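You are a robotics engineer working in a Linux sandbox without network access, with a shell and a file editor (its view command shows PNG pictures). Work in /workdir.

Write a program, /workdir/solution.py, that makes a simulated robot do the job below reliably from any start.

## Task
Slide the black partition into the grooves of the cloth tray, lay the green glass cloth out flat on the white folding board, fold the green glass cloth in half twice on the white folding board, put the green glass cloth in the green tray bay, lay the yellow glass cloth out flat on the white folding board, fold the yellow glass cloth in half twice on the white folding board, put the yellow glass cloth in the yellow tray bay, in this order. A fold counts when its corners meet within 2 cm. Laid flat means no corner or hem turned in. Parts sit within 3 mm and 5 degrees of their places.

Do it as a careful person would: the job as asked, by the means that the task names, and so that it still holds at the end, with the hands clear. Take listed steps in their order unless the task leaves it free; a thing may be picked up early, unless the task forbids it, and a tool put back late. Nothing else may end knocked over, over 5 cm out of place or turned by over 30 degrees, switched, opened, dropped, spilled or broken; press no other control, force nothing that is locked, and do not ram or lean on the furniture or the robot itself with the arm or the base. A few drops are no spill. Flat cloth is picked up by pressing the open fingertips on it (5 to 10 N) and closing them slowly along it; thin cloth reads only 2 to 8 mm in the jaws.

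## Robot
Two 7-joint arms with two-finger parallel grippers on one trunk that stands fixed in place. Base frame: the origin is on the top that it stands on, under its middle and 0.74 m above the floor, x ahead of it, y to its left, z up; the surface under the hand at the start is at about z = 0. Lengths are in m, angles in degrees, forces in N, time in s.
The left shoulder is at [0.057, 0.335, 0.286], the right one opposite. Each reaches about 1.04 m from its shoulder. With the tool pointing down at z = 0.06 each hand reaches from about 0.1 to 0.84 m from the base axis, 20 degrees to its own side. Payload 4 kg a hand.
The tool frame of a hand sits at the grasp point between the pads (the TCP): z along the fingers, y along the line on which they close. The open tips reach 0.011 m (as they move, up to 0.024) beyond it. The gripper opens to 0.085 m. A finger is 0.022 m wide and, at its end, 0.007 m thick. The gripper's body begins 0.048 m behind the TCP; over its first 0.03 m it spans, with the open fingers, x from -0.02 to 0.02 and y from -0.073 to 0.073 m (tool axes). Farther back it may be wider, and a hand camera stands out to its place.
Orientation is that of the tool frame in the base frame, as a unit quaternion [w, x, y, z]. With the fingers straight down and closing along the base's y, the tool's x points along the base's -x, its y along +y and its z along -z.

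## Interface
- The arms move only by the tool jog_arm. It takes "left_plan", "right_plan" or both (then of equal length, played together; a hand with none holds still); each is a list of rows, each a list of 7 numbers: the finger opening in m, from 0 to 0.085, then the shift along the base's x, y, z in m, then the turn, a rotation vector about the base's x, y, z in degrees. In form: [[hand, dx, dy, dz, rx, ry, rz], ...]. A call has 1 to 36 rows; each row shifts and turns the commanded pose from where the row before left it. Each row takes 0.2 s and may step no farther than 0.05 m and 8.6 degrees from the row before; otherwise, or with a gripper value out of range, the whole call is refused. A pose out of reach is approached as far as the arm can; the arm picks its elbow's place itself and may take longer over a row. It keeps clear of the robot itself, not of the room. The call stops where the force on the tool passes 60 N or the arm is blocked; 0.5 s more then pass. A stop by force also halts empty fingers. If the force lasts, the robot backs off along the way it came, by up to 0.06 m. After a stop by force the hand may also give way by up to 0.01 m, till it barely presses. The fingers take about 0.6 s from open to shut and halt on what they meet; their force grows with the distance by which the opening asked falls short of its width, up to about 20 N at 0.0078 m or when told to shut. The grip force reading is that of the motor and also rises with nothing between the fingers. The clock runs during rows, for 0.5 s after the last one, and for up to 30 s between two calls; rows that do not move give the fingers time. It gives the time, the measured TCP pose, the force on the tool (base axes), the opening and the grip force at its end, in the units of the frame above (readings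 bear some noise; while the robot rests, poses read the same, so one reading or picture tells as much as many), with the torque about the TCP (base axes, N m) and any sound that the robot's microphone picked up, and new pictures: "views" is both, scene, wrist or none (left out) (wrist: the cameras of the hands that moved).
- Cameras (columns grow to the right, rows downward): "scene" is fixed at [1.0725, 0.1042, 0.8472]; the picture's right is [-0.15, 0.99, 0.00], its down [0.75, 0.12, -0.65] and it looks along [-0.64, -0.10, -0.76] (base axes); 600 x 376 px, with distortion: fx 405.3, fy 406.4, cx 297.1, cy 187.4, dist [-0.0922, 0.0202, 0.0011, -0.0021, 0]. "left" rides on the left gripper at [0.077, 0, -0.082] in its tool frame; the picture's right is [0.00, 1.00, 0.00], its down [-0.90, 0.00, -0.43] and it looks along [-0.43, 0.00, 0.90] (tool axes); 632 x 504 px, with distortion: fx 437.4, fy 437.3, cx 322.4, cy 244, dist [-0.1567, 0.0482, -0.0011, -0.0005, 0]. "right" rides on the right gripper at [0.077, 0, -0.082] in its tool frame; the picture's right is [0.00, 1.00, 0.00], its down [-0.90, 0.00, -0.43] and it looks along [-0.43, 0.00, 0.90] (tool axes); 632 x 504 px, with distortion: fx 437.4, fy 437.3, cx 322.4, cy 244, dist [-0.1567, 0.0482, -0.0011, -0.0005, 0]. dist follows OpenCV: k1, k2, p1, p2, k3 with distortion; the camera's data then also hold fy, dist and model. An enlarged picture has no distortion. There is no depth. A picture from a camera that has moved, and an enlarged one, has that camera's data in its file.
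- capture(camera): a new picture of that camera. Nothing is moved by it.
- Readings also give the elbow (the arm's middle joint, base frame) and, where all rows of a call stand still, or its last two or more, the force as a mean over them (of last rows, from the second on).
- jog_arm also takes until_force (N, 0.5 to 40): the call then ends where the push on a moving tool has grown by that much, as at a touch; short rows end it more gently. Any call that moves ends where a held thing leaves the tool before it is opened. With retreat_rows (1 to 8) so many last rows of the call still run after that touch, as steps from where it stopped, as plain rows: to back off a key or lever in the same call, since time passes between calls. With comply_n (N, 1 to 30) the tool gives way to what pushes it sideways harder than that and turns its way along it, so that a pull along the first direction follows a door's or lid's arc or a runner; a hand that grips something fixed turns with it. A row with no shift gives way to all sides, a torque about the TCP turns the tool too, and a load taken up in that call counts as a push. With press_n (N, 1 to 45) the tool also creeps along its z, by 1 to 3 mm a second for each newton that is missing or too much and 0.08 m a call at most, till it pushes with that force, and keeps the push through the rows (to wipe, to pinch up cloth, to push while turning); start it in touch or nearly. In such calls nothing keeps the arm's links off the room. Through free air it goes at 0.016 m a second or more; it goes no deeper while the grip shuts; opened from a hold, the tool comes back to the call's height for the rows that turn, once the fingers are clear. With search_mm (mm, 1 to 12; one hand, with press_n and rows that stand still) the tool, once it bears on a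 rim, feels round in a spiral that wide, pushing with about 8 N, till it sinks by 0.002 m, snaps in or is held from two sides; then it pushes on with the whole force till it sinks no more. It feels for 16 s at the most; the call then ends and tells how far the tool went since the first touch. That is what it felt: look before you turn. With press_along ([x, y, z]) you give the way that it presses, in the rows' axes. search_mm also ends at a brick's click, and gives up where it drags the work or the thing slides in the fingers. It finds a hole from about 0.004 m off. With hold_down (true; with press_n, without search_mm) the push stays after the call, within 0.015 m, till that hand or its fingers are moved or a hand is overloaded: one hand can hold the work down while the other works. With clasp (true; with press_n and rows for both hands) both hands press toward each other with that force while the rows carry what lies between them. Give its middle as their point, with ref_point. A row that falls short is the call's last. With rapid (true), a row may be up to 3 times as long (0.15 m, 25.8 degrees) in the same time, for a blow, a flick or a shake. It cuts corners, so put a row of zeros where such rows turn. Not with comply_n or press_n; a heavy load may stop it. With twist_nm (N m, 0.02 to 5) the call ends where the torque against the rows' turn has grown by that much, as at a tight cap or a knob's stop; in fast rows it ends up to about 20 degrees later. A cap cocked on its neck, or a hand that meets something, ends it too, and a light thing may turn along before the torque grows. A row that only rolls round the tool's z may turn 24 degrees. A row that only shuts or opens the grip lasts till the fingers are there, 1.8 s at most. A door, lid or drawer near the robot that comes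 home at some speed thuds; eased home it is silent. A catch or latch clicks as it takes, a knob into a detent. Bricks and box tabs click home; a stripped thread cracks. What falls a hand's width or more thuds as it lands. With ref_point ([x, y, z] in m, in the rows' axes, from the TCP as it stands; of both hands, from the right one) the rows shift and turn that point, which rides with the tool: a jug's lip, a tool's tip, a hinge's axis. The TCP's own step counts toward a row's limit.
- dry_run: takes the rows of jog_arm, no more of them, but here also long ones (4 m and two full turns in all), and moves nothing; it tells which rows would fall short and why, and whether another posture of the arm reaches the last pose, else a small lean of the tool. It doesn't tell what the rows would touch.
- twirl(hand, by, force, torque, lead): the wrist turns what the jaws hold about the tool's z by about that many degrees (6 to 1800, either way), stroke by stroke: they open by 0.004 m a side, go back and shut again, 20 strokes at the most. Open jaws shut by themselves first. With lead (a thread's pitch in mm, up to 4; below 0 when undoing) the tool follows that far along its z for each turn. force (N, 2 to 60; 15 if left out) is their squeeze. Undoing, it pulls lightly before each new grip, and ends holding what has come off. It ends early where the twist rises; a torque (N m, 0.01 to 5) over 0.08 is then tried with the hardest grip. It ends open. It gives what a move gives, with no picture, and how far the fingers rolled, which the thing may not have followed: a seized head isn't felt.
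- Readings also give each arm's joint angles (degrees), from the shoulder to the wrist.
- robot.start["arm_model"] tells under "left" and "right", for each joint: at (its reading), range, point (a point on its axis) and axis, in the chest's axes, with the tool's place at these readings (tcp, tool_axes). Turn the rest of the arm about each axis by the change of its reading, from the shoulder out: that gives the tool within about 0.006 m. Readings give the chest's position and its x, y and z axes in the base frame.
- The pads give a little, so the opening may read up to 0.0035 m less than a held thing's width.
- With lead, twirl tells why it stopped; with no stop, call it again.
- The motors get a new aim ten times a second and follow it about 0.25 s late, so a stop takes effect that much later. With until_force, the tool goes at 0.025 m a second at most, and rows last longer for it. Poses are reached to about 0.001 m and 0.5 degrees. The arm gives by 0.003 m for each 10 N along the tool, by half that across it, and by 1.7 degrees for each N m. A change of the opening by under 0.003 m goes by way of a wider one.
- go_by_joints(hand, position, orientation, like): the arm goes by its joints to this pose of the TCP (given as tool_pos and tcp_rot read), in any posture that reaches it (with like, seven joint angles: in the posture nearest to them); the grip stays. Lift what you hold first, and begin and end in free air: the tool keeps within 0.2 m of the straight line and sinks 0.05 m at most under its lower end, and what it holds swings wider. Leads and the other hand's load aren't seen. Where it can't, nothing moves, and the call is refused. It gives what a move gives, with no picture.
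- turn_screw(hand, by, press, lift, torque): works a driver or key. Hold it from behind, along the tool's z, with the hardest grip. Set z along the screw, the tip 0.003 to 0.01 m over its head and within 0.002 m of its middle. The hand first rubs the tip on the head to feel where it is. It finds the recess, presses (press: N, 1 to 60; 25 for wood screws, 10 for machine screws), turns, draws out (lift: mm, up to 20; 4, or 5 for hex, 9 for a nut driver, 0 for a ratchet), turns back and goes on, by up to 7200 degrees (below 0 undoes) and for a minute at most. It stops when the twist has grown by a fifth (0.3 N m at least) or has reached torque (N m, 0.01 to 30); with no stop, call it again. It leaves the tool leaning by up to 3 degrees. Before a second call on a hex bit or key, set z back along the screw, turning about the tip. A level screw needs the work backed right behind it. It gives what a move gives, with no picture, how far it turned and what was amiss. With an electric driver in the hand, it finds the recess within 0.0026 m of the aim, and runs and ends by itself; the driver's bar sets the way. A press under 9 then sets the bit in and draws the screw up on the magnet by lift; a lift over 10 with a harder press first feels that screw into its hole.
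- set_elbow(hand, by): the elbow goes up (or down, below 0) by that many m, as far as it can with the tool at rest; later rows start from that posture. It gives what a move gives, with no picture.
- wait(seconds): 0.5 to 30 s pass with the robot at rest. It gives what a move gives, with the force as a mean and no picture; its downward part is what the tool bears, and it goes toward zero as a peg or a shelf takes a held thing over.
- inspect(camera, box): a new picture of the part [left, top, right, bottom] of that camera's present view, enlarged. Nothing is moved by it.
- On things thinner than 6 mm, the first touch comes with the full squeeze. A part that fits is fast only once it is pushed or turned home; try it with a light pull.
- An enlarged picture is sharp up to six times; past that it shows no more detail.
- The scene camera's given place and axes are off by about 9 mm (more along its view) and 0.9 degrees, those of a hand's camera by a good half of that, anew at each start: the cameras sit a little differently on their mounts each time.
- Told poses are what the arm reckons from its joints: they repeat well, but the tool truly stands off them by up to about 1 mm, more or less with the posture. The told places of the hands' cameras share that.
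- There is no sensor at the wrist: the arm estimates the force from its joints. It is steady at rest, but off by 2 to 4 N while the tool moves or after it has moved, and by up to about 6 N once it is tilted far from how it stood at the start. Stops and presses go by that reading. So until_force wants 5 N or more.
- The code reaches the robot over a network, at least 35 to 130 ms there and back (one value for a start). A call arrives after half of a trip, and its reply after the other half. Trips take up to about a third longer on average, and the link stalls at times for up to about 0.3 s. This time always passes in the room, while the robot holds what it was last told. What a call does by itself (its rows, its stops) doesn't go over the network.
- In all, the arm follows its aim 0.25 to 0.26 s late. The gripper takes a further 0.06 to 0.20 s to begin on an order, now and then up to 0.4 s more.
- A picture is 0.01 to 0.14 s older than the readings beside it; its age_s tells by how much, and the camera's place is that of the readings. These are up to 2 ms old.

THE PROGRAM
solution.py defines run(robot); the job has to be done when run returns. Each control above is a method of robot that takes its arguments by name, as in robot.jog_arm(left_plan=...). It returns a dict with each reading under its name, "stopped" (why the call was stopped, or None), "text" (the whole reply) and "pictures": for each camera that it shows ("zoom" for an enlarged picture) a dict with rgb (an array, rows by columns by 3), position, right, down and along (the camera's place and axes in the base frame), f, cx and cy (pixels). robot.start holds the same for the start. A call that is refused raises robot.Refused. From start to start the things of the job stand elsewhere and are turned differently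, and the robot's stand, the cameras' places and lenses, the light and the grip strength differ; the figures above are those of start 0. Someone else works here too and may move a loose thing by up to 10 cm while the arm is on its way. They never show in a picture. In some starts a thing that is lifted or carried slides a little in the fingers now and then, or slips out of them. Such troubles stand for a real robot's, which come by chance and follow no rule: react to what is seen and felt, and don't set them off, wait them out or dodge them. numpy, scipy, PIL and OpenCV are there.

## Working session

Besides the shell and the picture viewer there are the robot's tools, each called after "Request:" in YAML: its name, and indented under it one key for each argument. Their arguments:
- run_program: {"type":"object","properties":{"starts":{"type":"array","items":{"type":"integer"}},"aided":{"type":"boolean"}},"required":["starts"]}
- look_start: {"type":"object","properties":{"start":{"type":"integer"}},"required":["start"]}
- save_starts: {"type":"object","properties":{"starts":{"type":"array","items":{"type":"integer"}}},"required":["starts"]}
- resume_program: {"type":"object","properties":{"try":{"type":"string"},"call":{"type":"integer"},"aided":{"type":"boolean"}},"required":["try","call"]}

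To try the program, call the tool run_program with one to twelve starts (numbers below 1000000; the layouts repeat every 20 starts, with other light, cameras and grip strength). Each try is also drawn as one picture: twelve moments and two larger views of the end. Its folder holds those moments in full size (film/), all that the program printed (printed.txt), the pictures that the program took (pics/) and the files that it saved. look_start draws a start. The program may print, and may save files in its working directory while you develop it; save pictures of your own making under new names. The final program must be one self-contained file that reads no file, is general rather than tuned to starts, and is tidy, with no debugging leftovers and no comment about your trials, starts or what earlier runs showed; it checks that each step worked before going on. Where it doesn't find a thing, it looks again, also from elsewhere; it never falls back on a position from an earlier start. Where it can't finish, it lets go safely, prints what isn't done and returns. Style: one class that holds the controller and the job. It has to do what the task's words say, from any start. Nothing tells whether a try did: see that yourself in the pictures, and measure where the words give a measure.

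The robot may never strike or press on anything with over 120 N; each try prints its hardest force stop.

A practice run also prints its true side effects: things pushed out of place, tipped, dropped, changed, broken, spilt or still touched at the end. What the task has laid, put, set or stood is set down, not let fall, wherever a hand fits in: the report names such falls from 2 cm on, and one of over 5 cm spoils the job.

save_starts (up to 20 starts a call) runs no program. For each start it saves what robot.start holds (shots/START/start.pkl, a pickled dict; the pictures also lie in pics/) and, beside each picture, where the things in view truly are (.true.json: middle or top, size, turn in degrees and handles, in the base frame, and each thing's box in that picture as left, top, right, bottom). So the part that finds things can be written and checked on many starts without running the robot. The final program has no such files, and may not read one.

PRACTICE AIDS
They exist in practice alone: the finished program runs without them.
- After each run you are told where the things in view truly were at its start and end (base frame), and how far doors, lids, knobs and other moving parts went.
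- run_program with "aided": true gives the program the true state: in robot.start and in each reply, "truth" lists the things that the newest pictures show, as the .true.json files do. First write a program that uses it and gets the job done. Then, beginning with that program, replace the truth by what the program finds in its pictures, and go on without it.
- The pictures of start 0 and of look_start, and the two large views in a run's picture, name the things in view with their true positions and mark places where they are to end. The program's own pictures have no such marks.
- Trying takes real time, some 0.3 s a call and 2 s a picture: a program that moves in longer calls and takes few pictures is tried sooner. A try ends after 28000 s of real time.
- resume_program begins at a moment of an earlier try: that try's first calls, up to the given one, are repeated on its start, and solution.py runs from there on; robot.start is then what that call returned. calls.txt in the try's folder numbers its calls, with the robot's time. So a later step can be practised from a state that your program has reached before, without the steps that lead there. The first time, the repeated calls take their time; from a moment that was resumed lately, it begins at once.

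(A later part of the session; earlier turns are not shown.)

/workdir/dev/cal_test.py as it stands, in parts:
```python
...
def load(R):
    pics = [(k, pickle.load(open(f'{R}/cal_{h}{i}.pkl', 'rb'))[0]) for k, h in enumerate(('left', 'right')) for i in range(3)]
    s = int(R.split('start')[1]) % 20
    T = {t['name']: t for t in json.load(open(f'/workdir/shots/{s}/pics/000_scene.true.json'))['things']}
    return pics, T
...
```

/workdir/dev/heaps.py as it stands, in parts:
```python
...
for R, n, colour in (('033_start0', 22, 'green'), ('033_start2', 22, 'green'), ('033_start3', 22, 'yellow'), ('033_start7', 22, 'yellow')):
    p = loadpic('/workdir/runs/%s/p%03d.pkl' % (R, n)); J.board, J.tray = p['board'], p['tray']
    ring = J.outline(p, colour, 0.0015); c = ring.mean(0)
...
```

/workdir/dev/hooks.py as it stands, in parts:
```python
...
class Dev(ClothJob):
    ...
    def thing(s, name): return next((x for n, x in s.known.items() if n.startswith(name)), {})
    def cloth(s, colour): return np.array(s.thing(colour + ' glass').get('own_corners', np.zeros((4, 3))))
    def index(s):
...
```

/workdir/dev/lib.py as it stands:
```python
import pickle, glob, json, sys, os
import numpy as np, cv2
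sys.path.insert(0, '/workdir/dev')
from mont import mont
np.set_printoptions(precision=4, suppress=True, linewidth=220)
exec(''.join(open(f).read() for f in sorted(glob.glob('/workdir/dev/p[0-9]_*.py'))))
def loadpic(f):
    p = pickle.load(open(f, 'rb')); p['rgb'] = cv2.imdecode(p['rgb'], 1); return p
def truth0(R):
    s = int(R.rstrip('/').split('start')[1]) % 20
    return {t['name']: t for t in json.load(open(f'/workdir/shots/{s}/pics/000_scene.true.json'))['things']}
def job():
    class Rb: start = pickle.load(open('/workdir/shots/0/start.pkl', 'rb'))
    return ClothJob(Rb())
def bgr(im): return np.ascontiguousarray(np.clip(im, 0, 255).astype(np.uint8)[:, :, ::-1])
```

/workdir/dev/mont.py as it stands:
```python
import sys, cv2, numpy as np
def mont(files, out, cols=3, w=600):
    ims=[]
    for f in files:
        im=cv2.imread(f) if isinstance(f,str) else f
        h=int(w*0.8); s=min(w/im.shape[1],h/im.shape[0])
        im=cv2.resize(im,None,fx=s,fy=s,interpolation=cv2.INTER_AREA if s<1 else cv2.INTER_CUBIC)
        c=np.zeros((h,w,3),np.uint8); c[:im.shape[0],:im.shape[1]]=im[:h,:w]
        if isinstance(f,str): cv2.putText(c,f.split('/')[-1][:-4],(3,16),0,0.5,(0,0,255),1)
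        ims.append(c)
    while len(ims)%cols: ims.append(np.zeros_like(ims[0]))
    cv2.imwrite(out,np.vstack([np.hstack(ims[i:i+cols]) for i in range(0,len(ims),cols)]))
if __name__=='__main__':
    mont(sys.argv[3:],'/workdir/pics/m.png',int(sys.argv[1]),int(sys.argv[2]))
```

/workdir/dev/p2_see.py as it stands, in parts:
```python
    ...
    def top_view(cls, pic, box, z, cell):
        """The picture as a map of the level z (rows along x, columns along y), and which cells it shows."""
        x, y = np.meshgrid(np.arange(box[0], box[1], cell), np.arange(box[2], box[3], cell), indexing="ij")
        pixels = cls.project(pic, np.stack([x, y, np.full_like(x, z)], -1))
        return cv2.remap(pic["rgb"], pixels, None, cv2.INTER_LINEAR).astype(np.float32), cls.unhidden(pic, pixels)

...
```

View /workdir/pics/m.png

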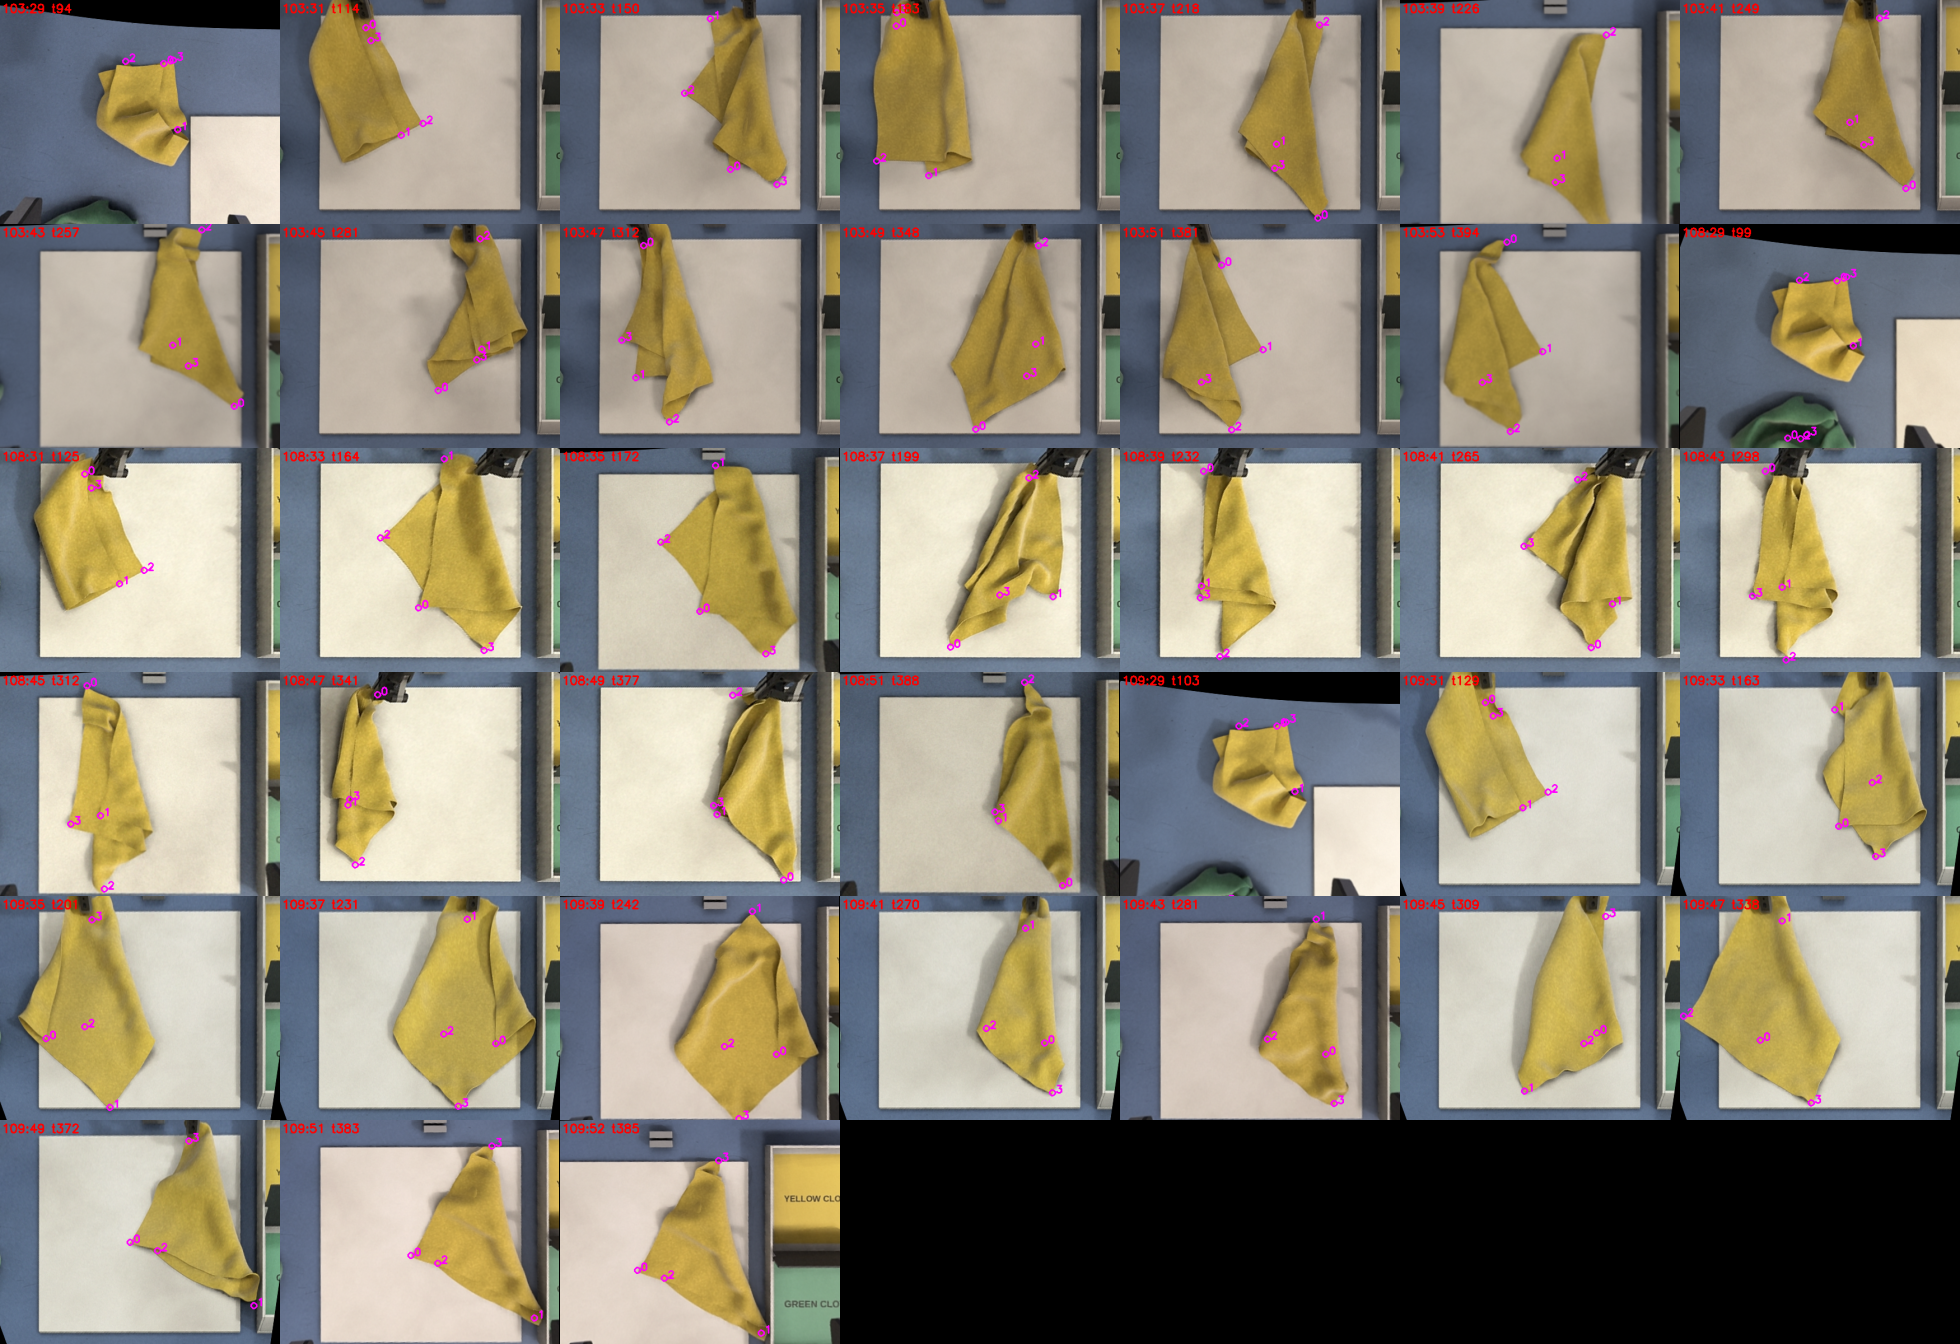

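```bash
cd /workdir/dev; python3 tags2.py 8 245 look 85 300 035_start100 035_start101 035_start105 035_start107 035_start111 2>&1 | tail -3
```

```text
(no output)
```

View /workdir/pics/m.png

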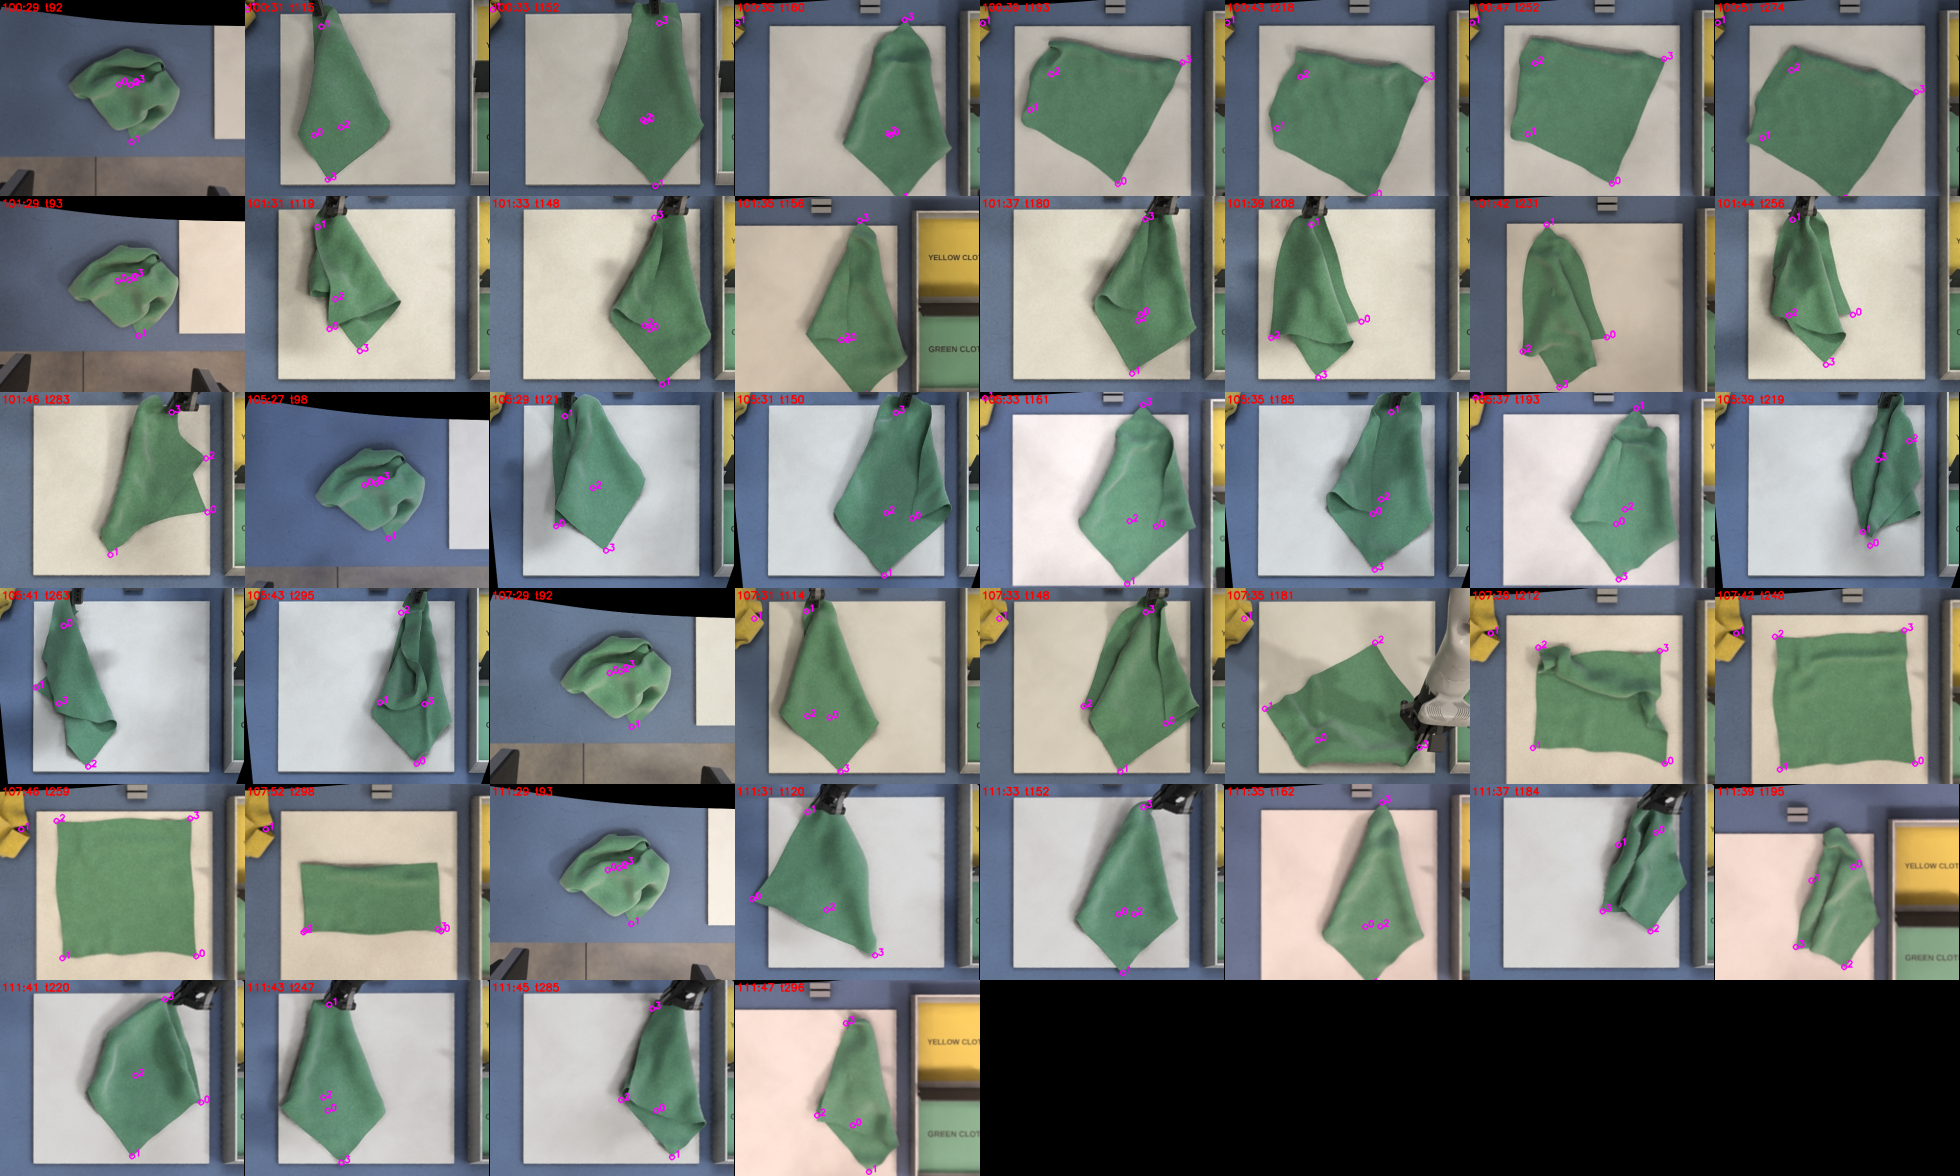

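```bash
cd /workdir/dev; cat > /tmp/h.py <<'E'
from lib import *
J = job(); ims=[]
for R,n in (('035_start108',29),('035_start109',29),('035_start100',29),('035_start108',31),('035_start109',31),('035_start103',31)):
    p = loadpic('/workdir/runs/%s/p%03d.pkl'%(R,n))
    name = 'green' if R.endswith('100') else 'yellow'
    t=[t for t in p['truth'] if t['name'].startswith(name+' glass')][0]; C=np.array(t['own_corners'])
    c=C[:,:2].mean(0); r=0.13 if n==29 else 0.18
    box=(c[0]-r,c[0]+r,c[1]-r,c[1]+r); cell=2*r/600
    im=bgr(J.top_view(p,box,0.008,cell)[0])
    for k,q in enumerate(C):
        px=(int((q[1]-box[2])/cell),int((q[0]-box[0])/cell)); cv2.circle(im,px,4,(255,0,255),1); cv2.putText(im,'%d z%.0f'%(k,q[2]*1000),(px[0]+6,px[1]-4-12*(k==0)),0,0.5,(255,0,255),1)
    ims.append(im[:600,:600])
mont(ims,'/workdir/pics/m.png',3,600)
E
PYTHONPATH=. python3 /tmp/h.py
```

```text
Traceback (most recent call last):
  File "/tmp/h.py", line 1, in <module>
    from lib import *
  File "/workdir/dev/lib.py", line 2, in <module>
    import numpy as np, cv2
ModuleNotFoundError: No module named 'cv2'
```

View /workdir/pics/m.png

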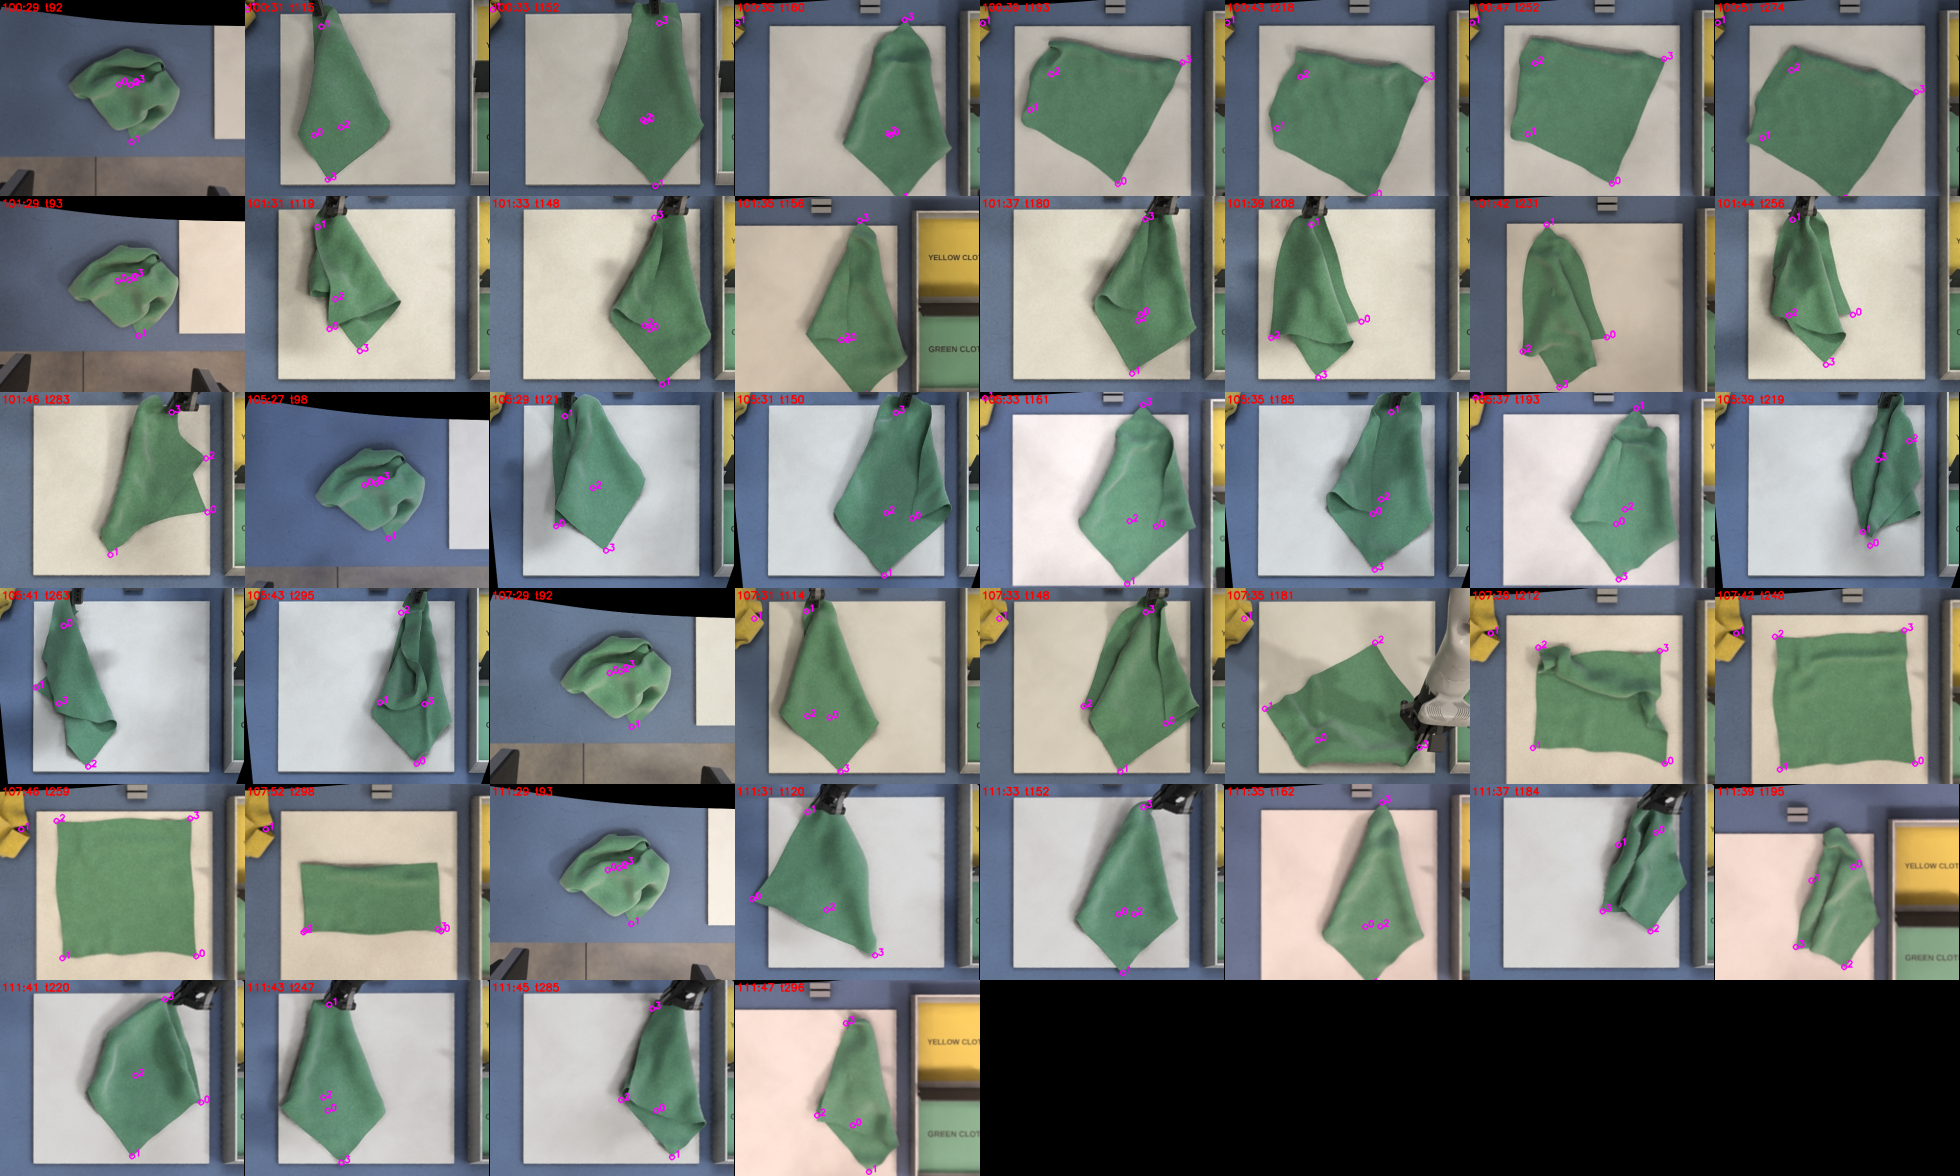

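```bash
cd /workdir/dev; cp /tmp/h.py h.py; python3 h.py
```

```text
(no output)
```

View /workdir/pics/m.png

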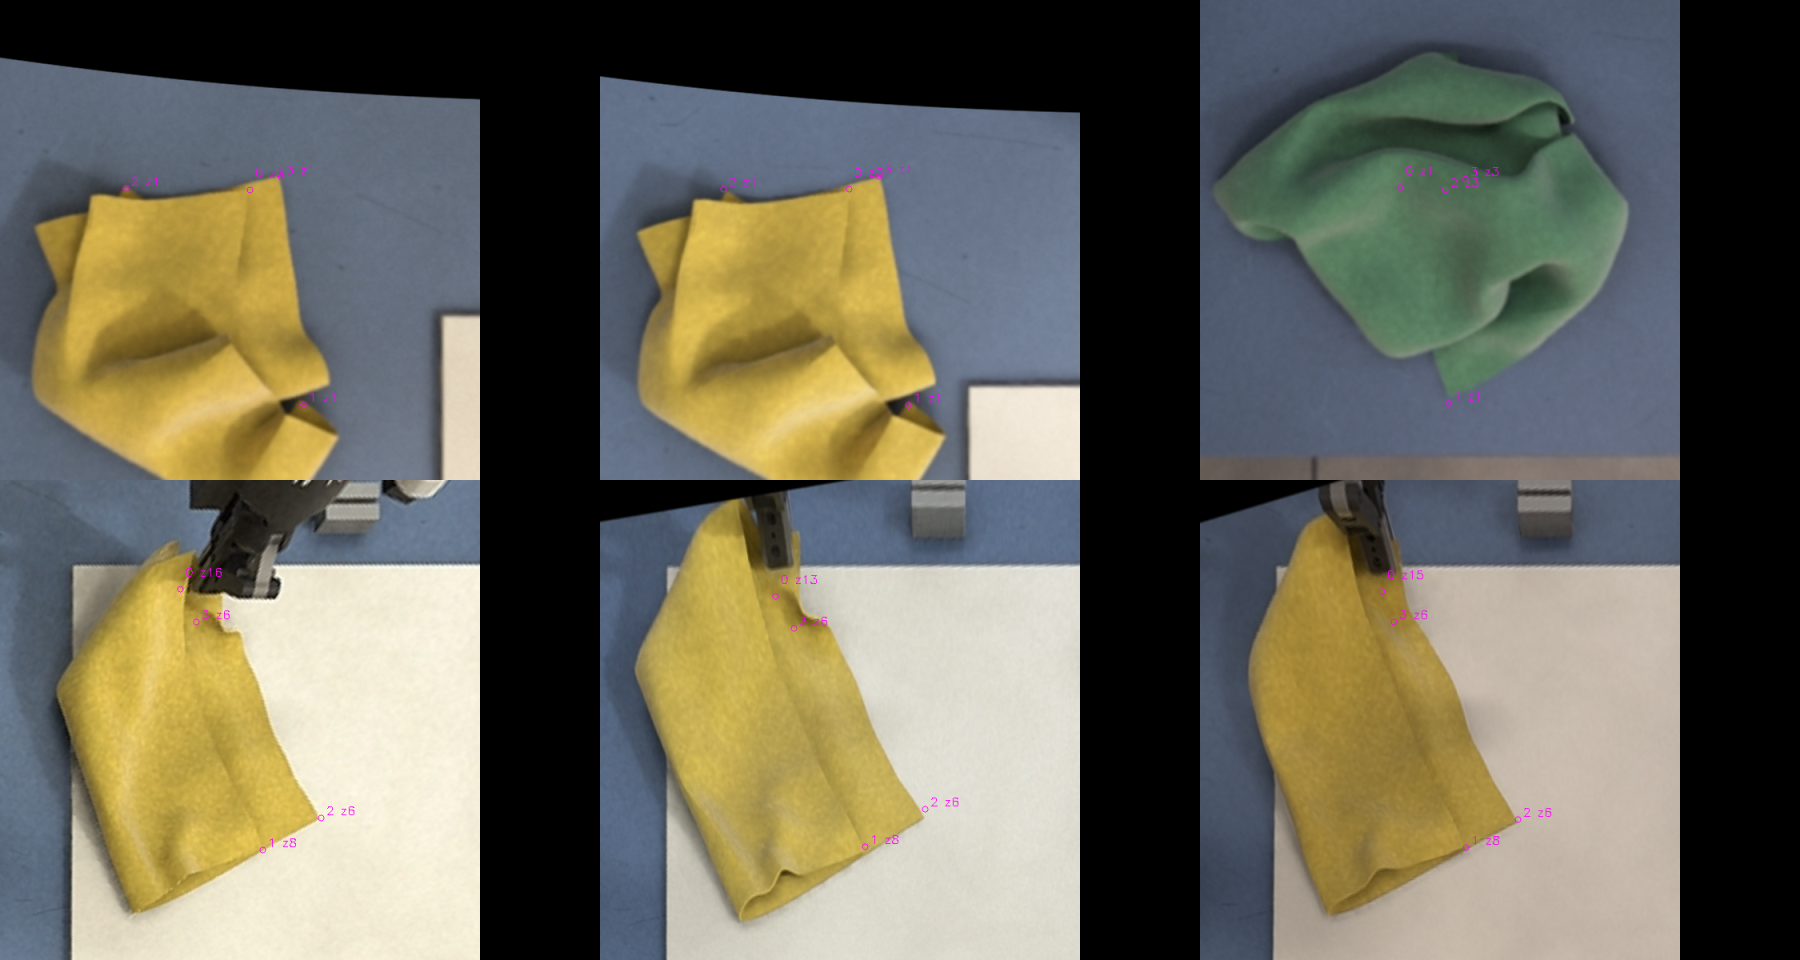

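```bash
cd /workdir/dev; cat e23.py e24.py; sed -n 18,40p e22.py; for r in 028 029 030 031 032; do ls -d /workdir/runs/${r}*; grep -h -i "gaps\|bay\|open" /workdir/runs/${r}*/log.txt | cut -c1-220 | head -12; done
```

```text
def run(robot):
    s = resumed(robot); colour = 'yellow'; Z = np.zeros(2)
    def gaps(pairs):
        c = s.cloth(colour); return [np.round((c[a] - c[b]) * 1000).astype(int).tolist() for a, b in pairs]
    def rel(name):
        s.picture('scene'); s.tag('rel'); s.picture('left'); s.tag('rel'); m = np.mean([s.tips(h) for h in HANDS], 0)
        s.say(name, np.round((s.cloth(colour) - m) * 1000).astype(int).tolist())
    for sense, tilt in TR:
        B = np.array([0, -sense]); P = lambda y, z, t: s.together(HANDS, s.at(s.board, 0, sense * y), z, 0, B * t)
        s.carry([P(-0.05, 0.15, 0), P(-0.13, 0.15, tilt)], step=0.03, rest=2); rel('start')
        s.carry([P(-0.08, 0.105, tilt), P(-0.03, 0.07, tilt * 0.8), P(0.02, 0.035, tilt * 0.5), P(0.06, 0.013, min(tilt, 15))], step=0.025); rel('down')
def run(robot):
    s = Dev(robot); i = s.index()
    s.first_inset = (0.036, 0.028)[i % 2]; s.must_stroke = ({1, -1}, set())[i // 6 % 2]
    s.fold1_start = (0.2, 0.14)[i // 2 % 2]; s.tilt1 = 30
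    s.two_hands, s.fold2_start, s.tilt2 = ((True, -0.22, 20), (False, -0.22, 45), (True, -0.15, 20))[i % 3]; s.spine_inset = (0.012, 0.034)[i // 3 % 2]
    s.say('variant', i, s.first_inset, s.must_stroke, s.fold1_start, s.two_hands, s.fold2_start, s.spine_inset)
    s.calibrate(); s.stand = s.find_partition(); hold = s.check_hold(s.take_partition(s.stand))
    s.say('slid', s.slide_in(hold, 0)); s.let_go(['left'], 0.03)
    for colour in (('green',), ('yellow',))[i % 4 == 3]:
        s.colour = colour; x = 0.03
        for n in range(3):
            seen = s.lay_flat(colour, s.board[:2] if n else None)
            if s.fold_once(seen, x): break
        else: return
        for n in range(3):
            seen = s.find_cloth(colour, s.board[:2]); s.gaps('fold1'); s.log(s.square(seen))
            if s.fold_twice(seen, x): break
        else: return
        s.locate_tray()
        for n in range(3):
            seen = s.find_cloth(colour, s.board[:2]); s.gaps('fold2'); s.log(s.square(seen))
            if s.put_away(seen): break
        s.view('left', s.at(s.tray, BAY_OFFSET * (1 if colour == 'green' else -1), 0), 0.3, 5); s.tag('look'); s.gaps('bay')
        s.lift(HANDS, 0.025, rest=1)
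        for h in HANDS: s.picture(h); s.tag('rel')
        s.hang(HANDS, s.at(s.board, 0.13, 0), 0.155, 90 - hd); scene(); s.say('hung', gaps(((2, 1), (3, 0))))
        s.drape(HANDS, s.at(s.board, -0.06, 0), 0.011, TILT); scene(); s.say('down', gaps(((2, 1), (3, 0))))
        s.let_go(HANDS, 0.026)
        ring, q = look(); s.say('fold1', gaps(((2, 1), (3, 0))))
    ml, mr, hd = crease(ring, (q[0] + q[1]) / 2, (q[2] + q[3]) / 2, IN2)
    s.pinch({'left': (ml, hd + 180, Z), 'right': (mr, hd, Z)}, W2); s.say('pinch', [s.now[h + '_opening'] for h in HANDS]); scene()
    def rel(name):
        s.picture('scene'); s.picture('left'); s.tag('rel'); m = np.mean([s.tips(h) for h in HANDS], 0)
        s.say(name, np.round((s.cloth(colour) - m) * 1000).astype(int).tolist())
    s.lift(HANDS, 0.025, rest=1); rel('low')
    s.hang(HANDS, (ml + mr) / 2, 0.17, -hd); rel('hung')
    s.now = s.robot.wait(seconds=3); rel('wait')
    s.jog({h: [[0, 0, 0, dz, 0, 0, 0] for dz in (0.08, 0, -0.08, 0, 0.08, 0, -0.08, 0, 0)] for h in HANDS}, rapid=True); rel('vshake')
    s.jog({h: [[0, 0, dy, 0, 0, 0, 0] for dy in (-0.05, 0, 0.05, 0, -0.05, 0, 0.05, 0, 0, 0, 0)] for h in HANDS}, rapid=True); rel('hshake')
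    s.hang(HANDS, s.at(s.board, 0, -0.13), 0.155); rel('start')
    s.drape(HANDS, s.at(s.board, 0, 0.06), 0.013, TILT); scene(); s.say('down', gaps(((0, 1), (2, 1), (3, 1))))
/workdir/runs/028_start1
/workdir/runs/029_start1
/workdir/runs/030_start1
/workdir/runs/031_start1
/workdir/runs/032_start1
```

```bash
cd /workdir/dev; python3 tags2.py 4 480 look,ridge,hover 290 400 035_start107 2>&1 | tail -3; python3 - <<'E'
import json
t=json.load(open('/workdir/shots/0/pics/000_scene.true.json'))
for x in t['things']:
    if 'glass' in x['name'] or 'bay' in x['name'] or 'goal' in x['name']: print(json.dumps(x)[:900])
print([k for k in t])
E
```

```text
{"name": "green glass cloth", "centre": [0.607, -0.248, 0.016], "corners": [[0.526, -0.239, 0.001], [0.597, -0.372, 0.004], [0.715, -0.244, 0.001], [0.619, -0.149, 0.002]], "top_z": 0.058, "own_corners": [[0.598, -0.269, 0.001], [0.715, -0.244, 0.001], [0.599, -0.246, 0.003], [0.593, -0.234, 0.003]], "lies_open": 0.36, "box": [142, 231, 230, 303]}
{"name": "green tray bay", "top": [0.614, 0.415, 0.004], "size": [0.188, 0.182], "yaw": 90.0}
{"name": "yellow glass cloth", "centre": [0.311, -0.198, 0.014], "corners": [[0.23, -0.135, 0.001], [0.24, -0.27, 0.009], [0.328, -0.278, 0.018], [0.407, -0.156, 0.023]], "top_z": 0.053, "own_corners": [[0.235, -0.152, 0.003], [0.354, -0.139, 0.001], [0.225, -0.219, 0.001], [0.23, -0.135, 0.001]], "lies_open": 0.29, "box": [210, 146, 267, 201]}
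{"name": "yellow tray bay", "top": [0.426, 0.415, 0.004], "size": [0.188, 0.182], "yaw": 90.0}
['time_s', 'things']
```

View /workdir/pics/m.png

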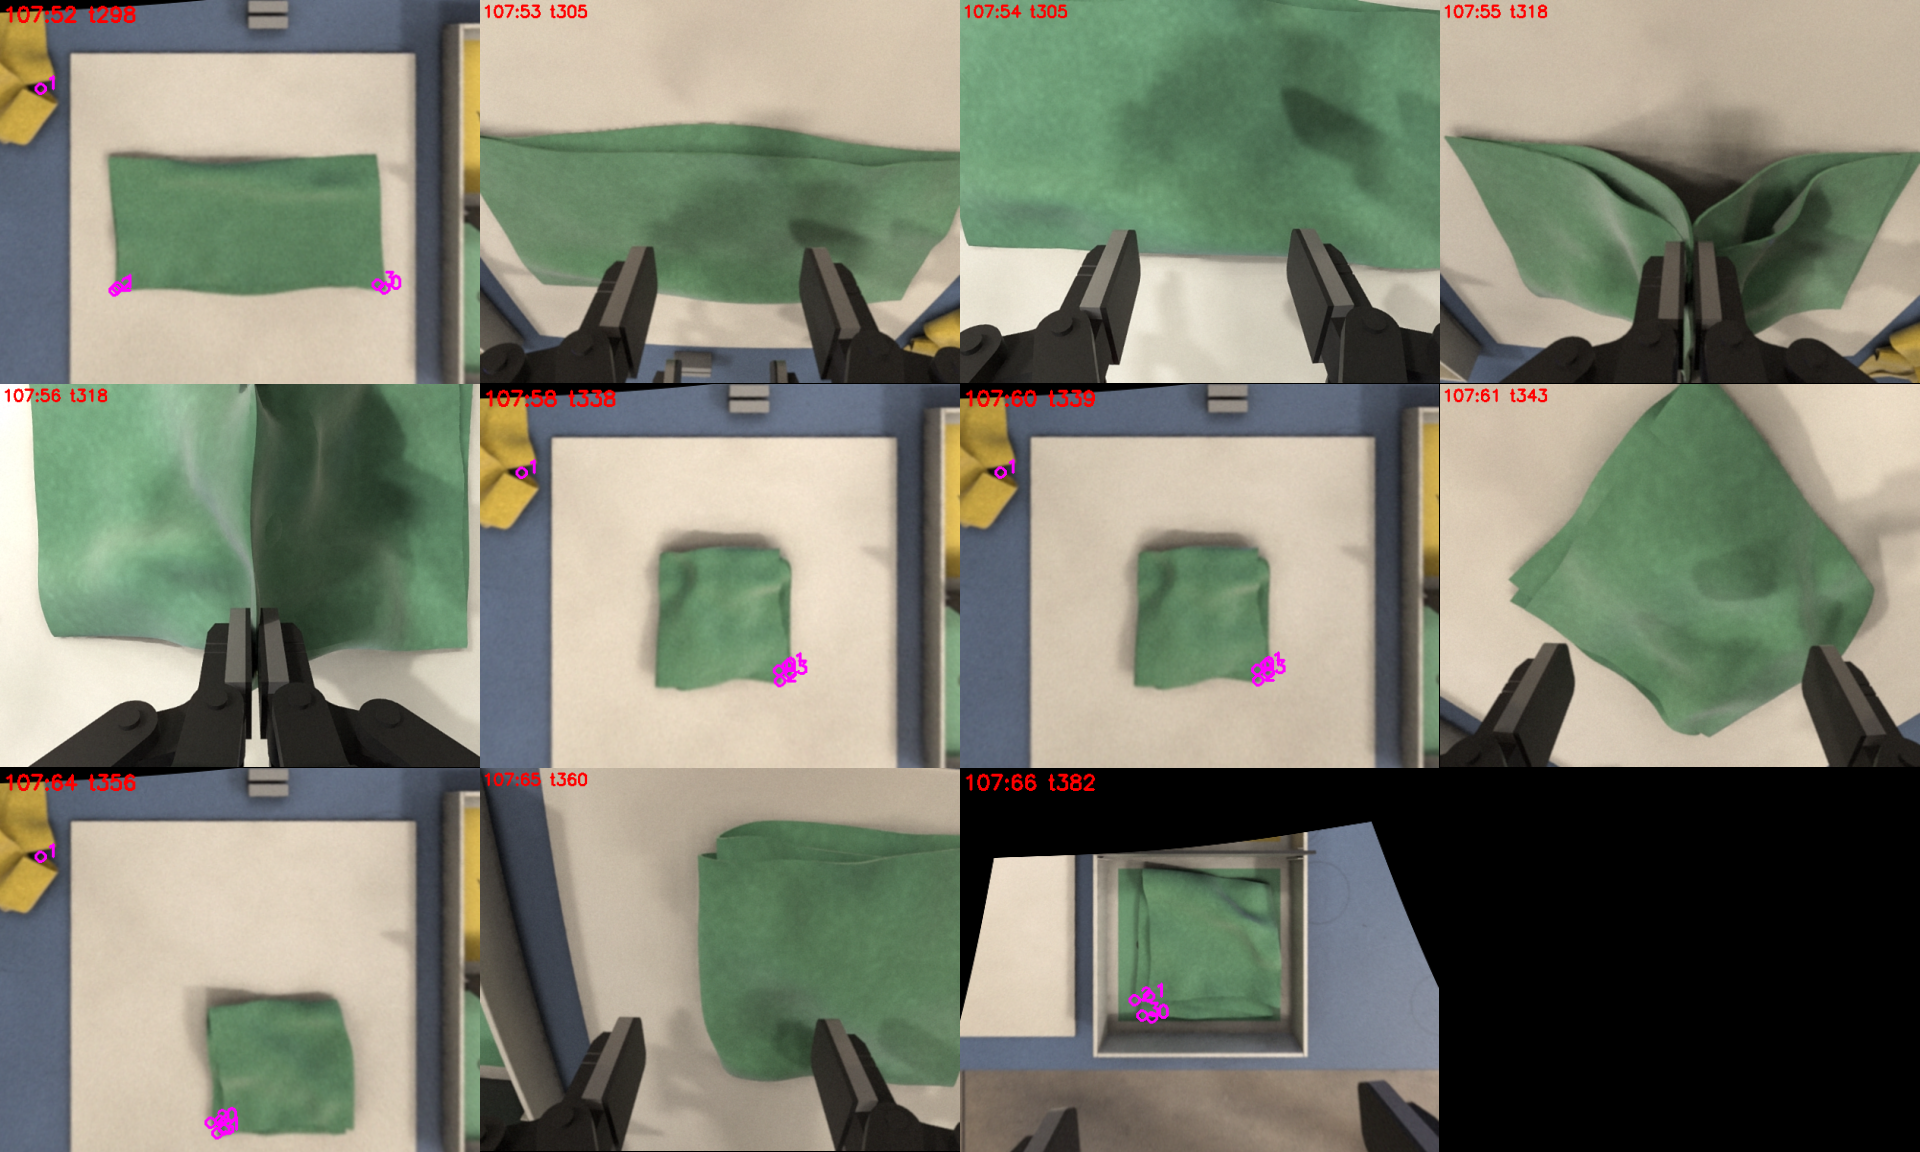

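```bash
cd /workdir/dev; for d in /workdir/runs/03[345]_start*; do echo -n "${d##*/} "; grep " fit " $d/log.txt | head -2 | awk '{printf "%s ", $NF}'; echo; done | column -c 200; cat cal_test.py; cat resume_state.py; grep -n "def resumed" -A16 *.py | head -40
```

```text
import pickle, glob, json, sys
import numpy as np, cv2
from scipy.spatial.transform import Rotation as Rot
from scipy.optimize import least_squares
exec(open('/workdir/dev/vis.py').read())
np.set_printoptions(precision=2, suppress=True, linewidth=200)
def corrected(pic, m):
    R = np.stack([pic['right'], pic['down'], pic['along']], 1); U, _, V = np.linalg.svd(R); R = U @ V
    Q = R @ Rot.from_rotvec(m[3:]).as_matrix()
    return dict(pic, position=pic['position'] + R @ m[:3], right=Q[:, 0], down=Q[:, 1], along=Q[:, 2])
def axes(pic): return np.stack([pic['right'], pic['down'], pic['along']], 1)
def sample(img, uv):
    uv = uv.astype(np.float32); return cv2.remap(img, uv[..., 0], uv[..., 1], cv2.INTER_LINEAR)
def clear(pic, uv):
    u, v = uv[..., 0], uv[..., 1]; h, w = pic['rgb'].shape[:2]
    return (u > 3) & (u < w - 4) & (v > 3) & (v < h - 4) & ((v < 300) | ((u > 200) & (u < 455)))
def rect_edges(cx, cy, a, lx, ly, z):
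    ex = np.array([np.cos(a), np.sin(a), 0]); ey = np.array([-np.sin(a), np.cos(a), 0]); c = np.array([cx, cy, z])
    return [(c + ex * lx / 2, ex, ly), (c - ex * lx / 2, -ex, ly), (c + ey * ly / 2, ey, lx), (c - ey * ly / 2, -ey, lx)]
def find_edge(pic, img, edge, span, least):
    mid, n, length = edge; t = np.cross([0, 0, 1], n)
    P = mid + np.linspace(-0.45, 0.45, 31)[:, None] * length * t
    off = np.arange(-span, span + 1e-9, 0.00025)
    uv = project(pic, P[:, None] + off[None, :, None] * n)
    g = -np.gradient(cv2.GaussianBlur(sample(img, uv), (0, 0), 2.5, sigmaY=0.01), axis=1) * 4
    g = g * clear(pic, uv)
    i = np.clip(g.argmax(1), 4, len(off) - 5); r = np.arange(len(P))
    ok = (g[r, i] > least) & clear(pic, uv[r, i - 4]) & clear(pic, uv[r, i + 4]) & (i > 4) & (i < len(off) - 5)
    a, b, c = g[r, i - 1], g[r, i], g[r, i + 1]
    d = off[i] + 0.00025 * 0.5 * (a - c) / np.minimum(a - 2 * b + c, -1e-9)
    return ((P + d[:, None] * n)[ok] - pic['position']) @ axes(pic)
def miss(pic, rays, edge):
    w = rays @ axes(pic).T; P = pic['position'] + w * ((edge[0][2] - pic['position'][2]) / w[:, 2])[:, None]
    return (P - edge[0]) @ edge[1]
def calib(pics, B, verbose=True):
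    x = np.zeros(12 + 6); x[12:] = [B[0], B[1], 0, 0.346, 0.356, 0.005]; x0 = x.copy()
    sig = np.array(([0.004] * 3 + [0.008] * 3) * 2 + [0.05, 0.05, 0.1, 0.001, 0.001, 0.0005])
    cam = lambda x, h, p: corrected(p, x[6 * h:6 * h + 6])
    for span in (0.02, 0.005, 0.003):
        obs = [(h, p, [find_edge(cam(x, h, p), p['rgb'][..., 0].astype(np.float32), e, span, 12) for e in rect_edges(*x[12:])]) for h, p in pics]
        def res(x):
            E = rect_edges(*x[12:]); out = []
            for h, p, rr in obs:
                c = cam(x, h, p); out += [miss(c, r, e) / 0.0005 for r, e in zip(rr, E)]
            return np.concatenate(out + [(x - x0) / sig * 3])
        sol = least_squares(res, x, x_scale=sig, loss='soft_l1'); x = sol.x
    if verbose: print(' rms mm %.2f n %d' % (np.sqrt(np.mean(sol.fun[:-18] ** 2)) * 0.5, len(sol.fun)), 'L', x[:3] * 1e3, np.degrees(x[3:6]), 'R', x[6:9] * 1e3, np.degrees(x[9:12]), 'board err', (x[12:] - x0[12:]) * 1e3)
    return x
def load(R):
    pics = [(k, pickle.load(open(f'{R}/cal_{h}{i}.pkl', 'rb'))[0]) for k, h in enumerate(('left', 'right')) for i in range(3)]
    s = int(R.split('start')[1]) % 20
    T = {t['name']: t for t in json.load(open(f'/workdir/shots/{s}/pics/000_scene.true.json'))['things']}
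    return pics, T
if __name__ == '__main__':
  for R in sorted(glob.glob('/workdir/runs/011_*')):
    pics, T = load(R); print(R[-7:], end='')
    x = calib(pics, T['white folding board']['top'])
    c = T['cloth tray']['centre']; ims = []
    for nm in ('tray180', 'tray0'):
        p = corrected(pickle.load(open(f'{R}/{nm}.pkl', 'rb'))[0], x[:6])
        for z, nm2 in ((0.004, 'floor'), (0.036, 'rim')):
            out = []
            if nm2 == 'rim':
                img = p['rgb'][..., 0].astype(np.float32)
                for e in rect_edges(c[0], c[1], 0, 0.38, 0.2, z):
                    r = find_edge(p, img, e, 0.004, 12); out.append(np.median(miss(p, r, e)) * 1e3 if len(r) > 3 else np.nan)
            else:
                f = p['rgb'].astype(np.float32) + 8; img = 100 * (np.log(f[..., 1]) - 0.5 * np.log(f[..., 0] * f[..., 2]))
                for sg in (1, -1):
                    for e in rect_edges(c[0] + sg * 0.095, c[1], 0, 0.16, 0.16, z):
                        r = find_edge(p, img, e, 0.008, 4); out.append(np.median(miss(p, r, e)) * 1e3 if len(r) > 3 else np.nan)
            if R.endswith(('t0', 't1', 't6')): print('     ', nm, nm2, np.array(out))
def resumed(robot):
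    robot.start.setdefault('arm_model', {'left': {'point': [[0.06, 0.33, -0.1283], [0.0574, 0.3347, 0.0], [0.1523, 0.3936, 0.1784], [0.2476, 0.4419, 0.3598], [0.401, 0.316, 0.2959], [0.4802, 0.2543, 0.2619], [0.4801, 0.2544, 0.0945]]}, 'right': {'point': [[0.06, -0.33, -0.1283], [0.0596, -0.3354, 0.0], [0.1301, -0.3476, 0.198], [0.1976, -0.3484, 0.3973], [0.3523, -0.2191, 0.3441], [0.4326, -0.1558, 0.3163], [0.4327, -0.1557, 0.1488]]}})
    s = Dev(robot); s.mount = {h: np.array(v) for h, v in {'left': [-0.0009799012481598224, 0.0005618607950341686, -0.0033271634711952475, -0.004278179136041833, -0.005952249241593391, 0.00481225544858553], 'right': [-0.007685169586473117, -0.00013083155532718786, -0.0007872291136373072, 0.001861098671390362, 0.0019245200212373152, 0.00830162730593322]}.items()}; s.board = np.array([0.5357885507147754, 0.10502491227942418, 0.005498029836811719]); s.tray = np.array([0.5208091207304725, 0.41448672987215823, -0.023554221711227955])
    for h in HANDS:
        if s.grip[h] < 0.012: s.grip[h] = 0.0
    return s
resume_state.py:1:def resumed(robot):
resume_state.py-2-    robot.start.setdefault('arm_model', {'left': {'point': [[0.06, 0.33, -0.1283], [0.0574, 0.3347, 0.0], [0.1523, 0.3936, 0.1784], [0.2476, 0.4419, 0.3598], [0.401, 0.316, 0.2959], [0.4802, 0.2543, 0.2619], [0.4801, 0.2544, 0.0945]]}, 'right': {'point': [[0.06, -0.33, -0.1283], [0.0596, -0.3354, 0.0], [0.1301, -0.3476, 0.198], [0.1976, -0.3484, 0.3973], [0.3523, -0.2191, 0.3441], [0.4326, -0.1558, 0.3163], [0.4327, -0.1557, 0.1488]]}})
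resume_state.py-3-    s = Dev(robot); s.mount = {h: np.array(v) for h, v in {'left': [-0.0009799012481598224, 0.0005618607950341686, -0.0033271634711952475, -0.004278179136041833, -0.005952249241593391, 0.00481225544858553], 'right': [-0.007685169586473117, -0.00013083155532718786, -0.0007872291136373072, 0.001861098671390362, 0.0019245200212373152, 0.00830162730593322]}.items()}; s.board = np.array([0.5357885507147754, 0.10502491227942418, 0.005498029836811719]); s.tray = np.array([0.5208091207304725, 0.41448672987215823, -0.023554221711227955])
resume_state.py-4-    for h in HANDS:
resume_state.py-5-        if s.grip[h] < 0.012: s.grip[h] = 0.0
resume_state.py-6-    return s
--
state.py:13:open('/workdir/dev/resume_state.py', 'w').write(f'''def resumed(robot):
state.py-14-    robot.start.setdefault('arm_model', {am})
state.py-15-    s = Dev(robot); s.mount = {{h: np.array(v) for h, v in {mount}.items()}}; s.board = np.array({board}); s.tray = np.array({tray})
state.py-16-    for h in HANDS:
state.py-17-        if s.grip[h] < 0.012: s.grip[h] = 0.0
state.py-18-    return s
state.py-19-''')bash: column: command not found
```

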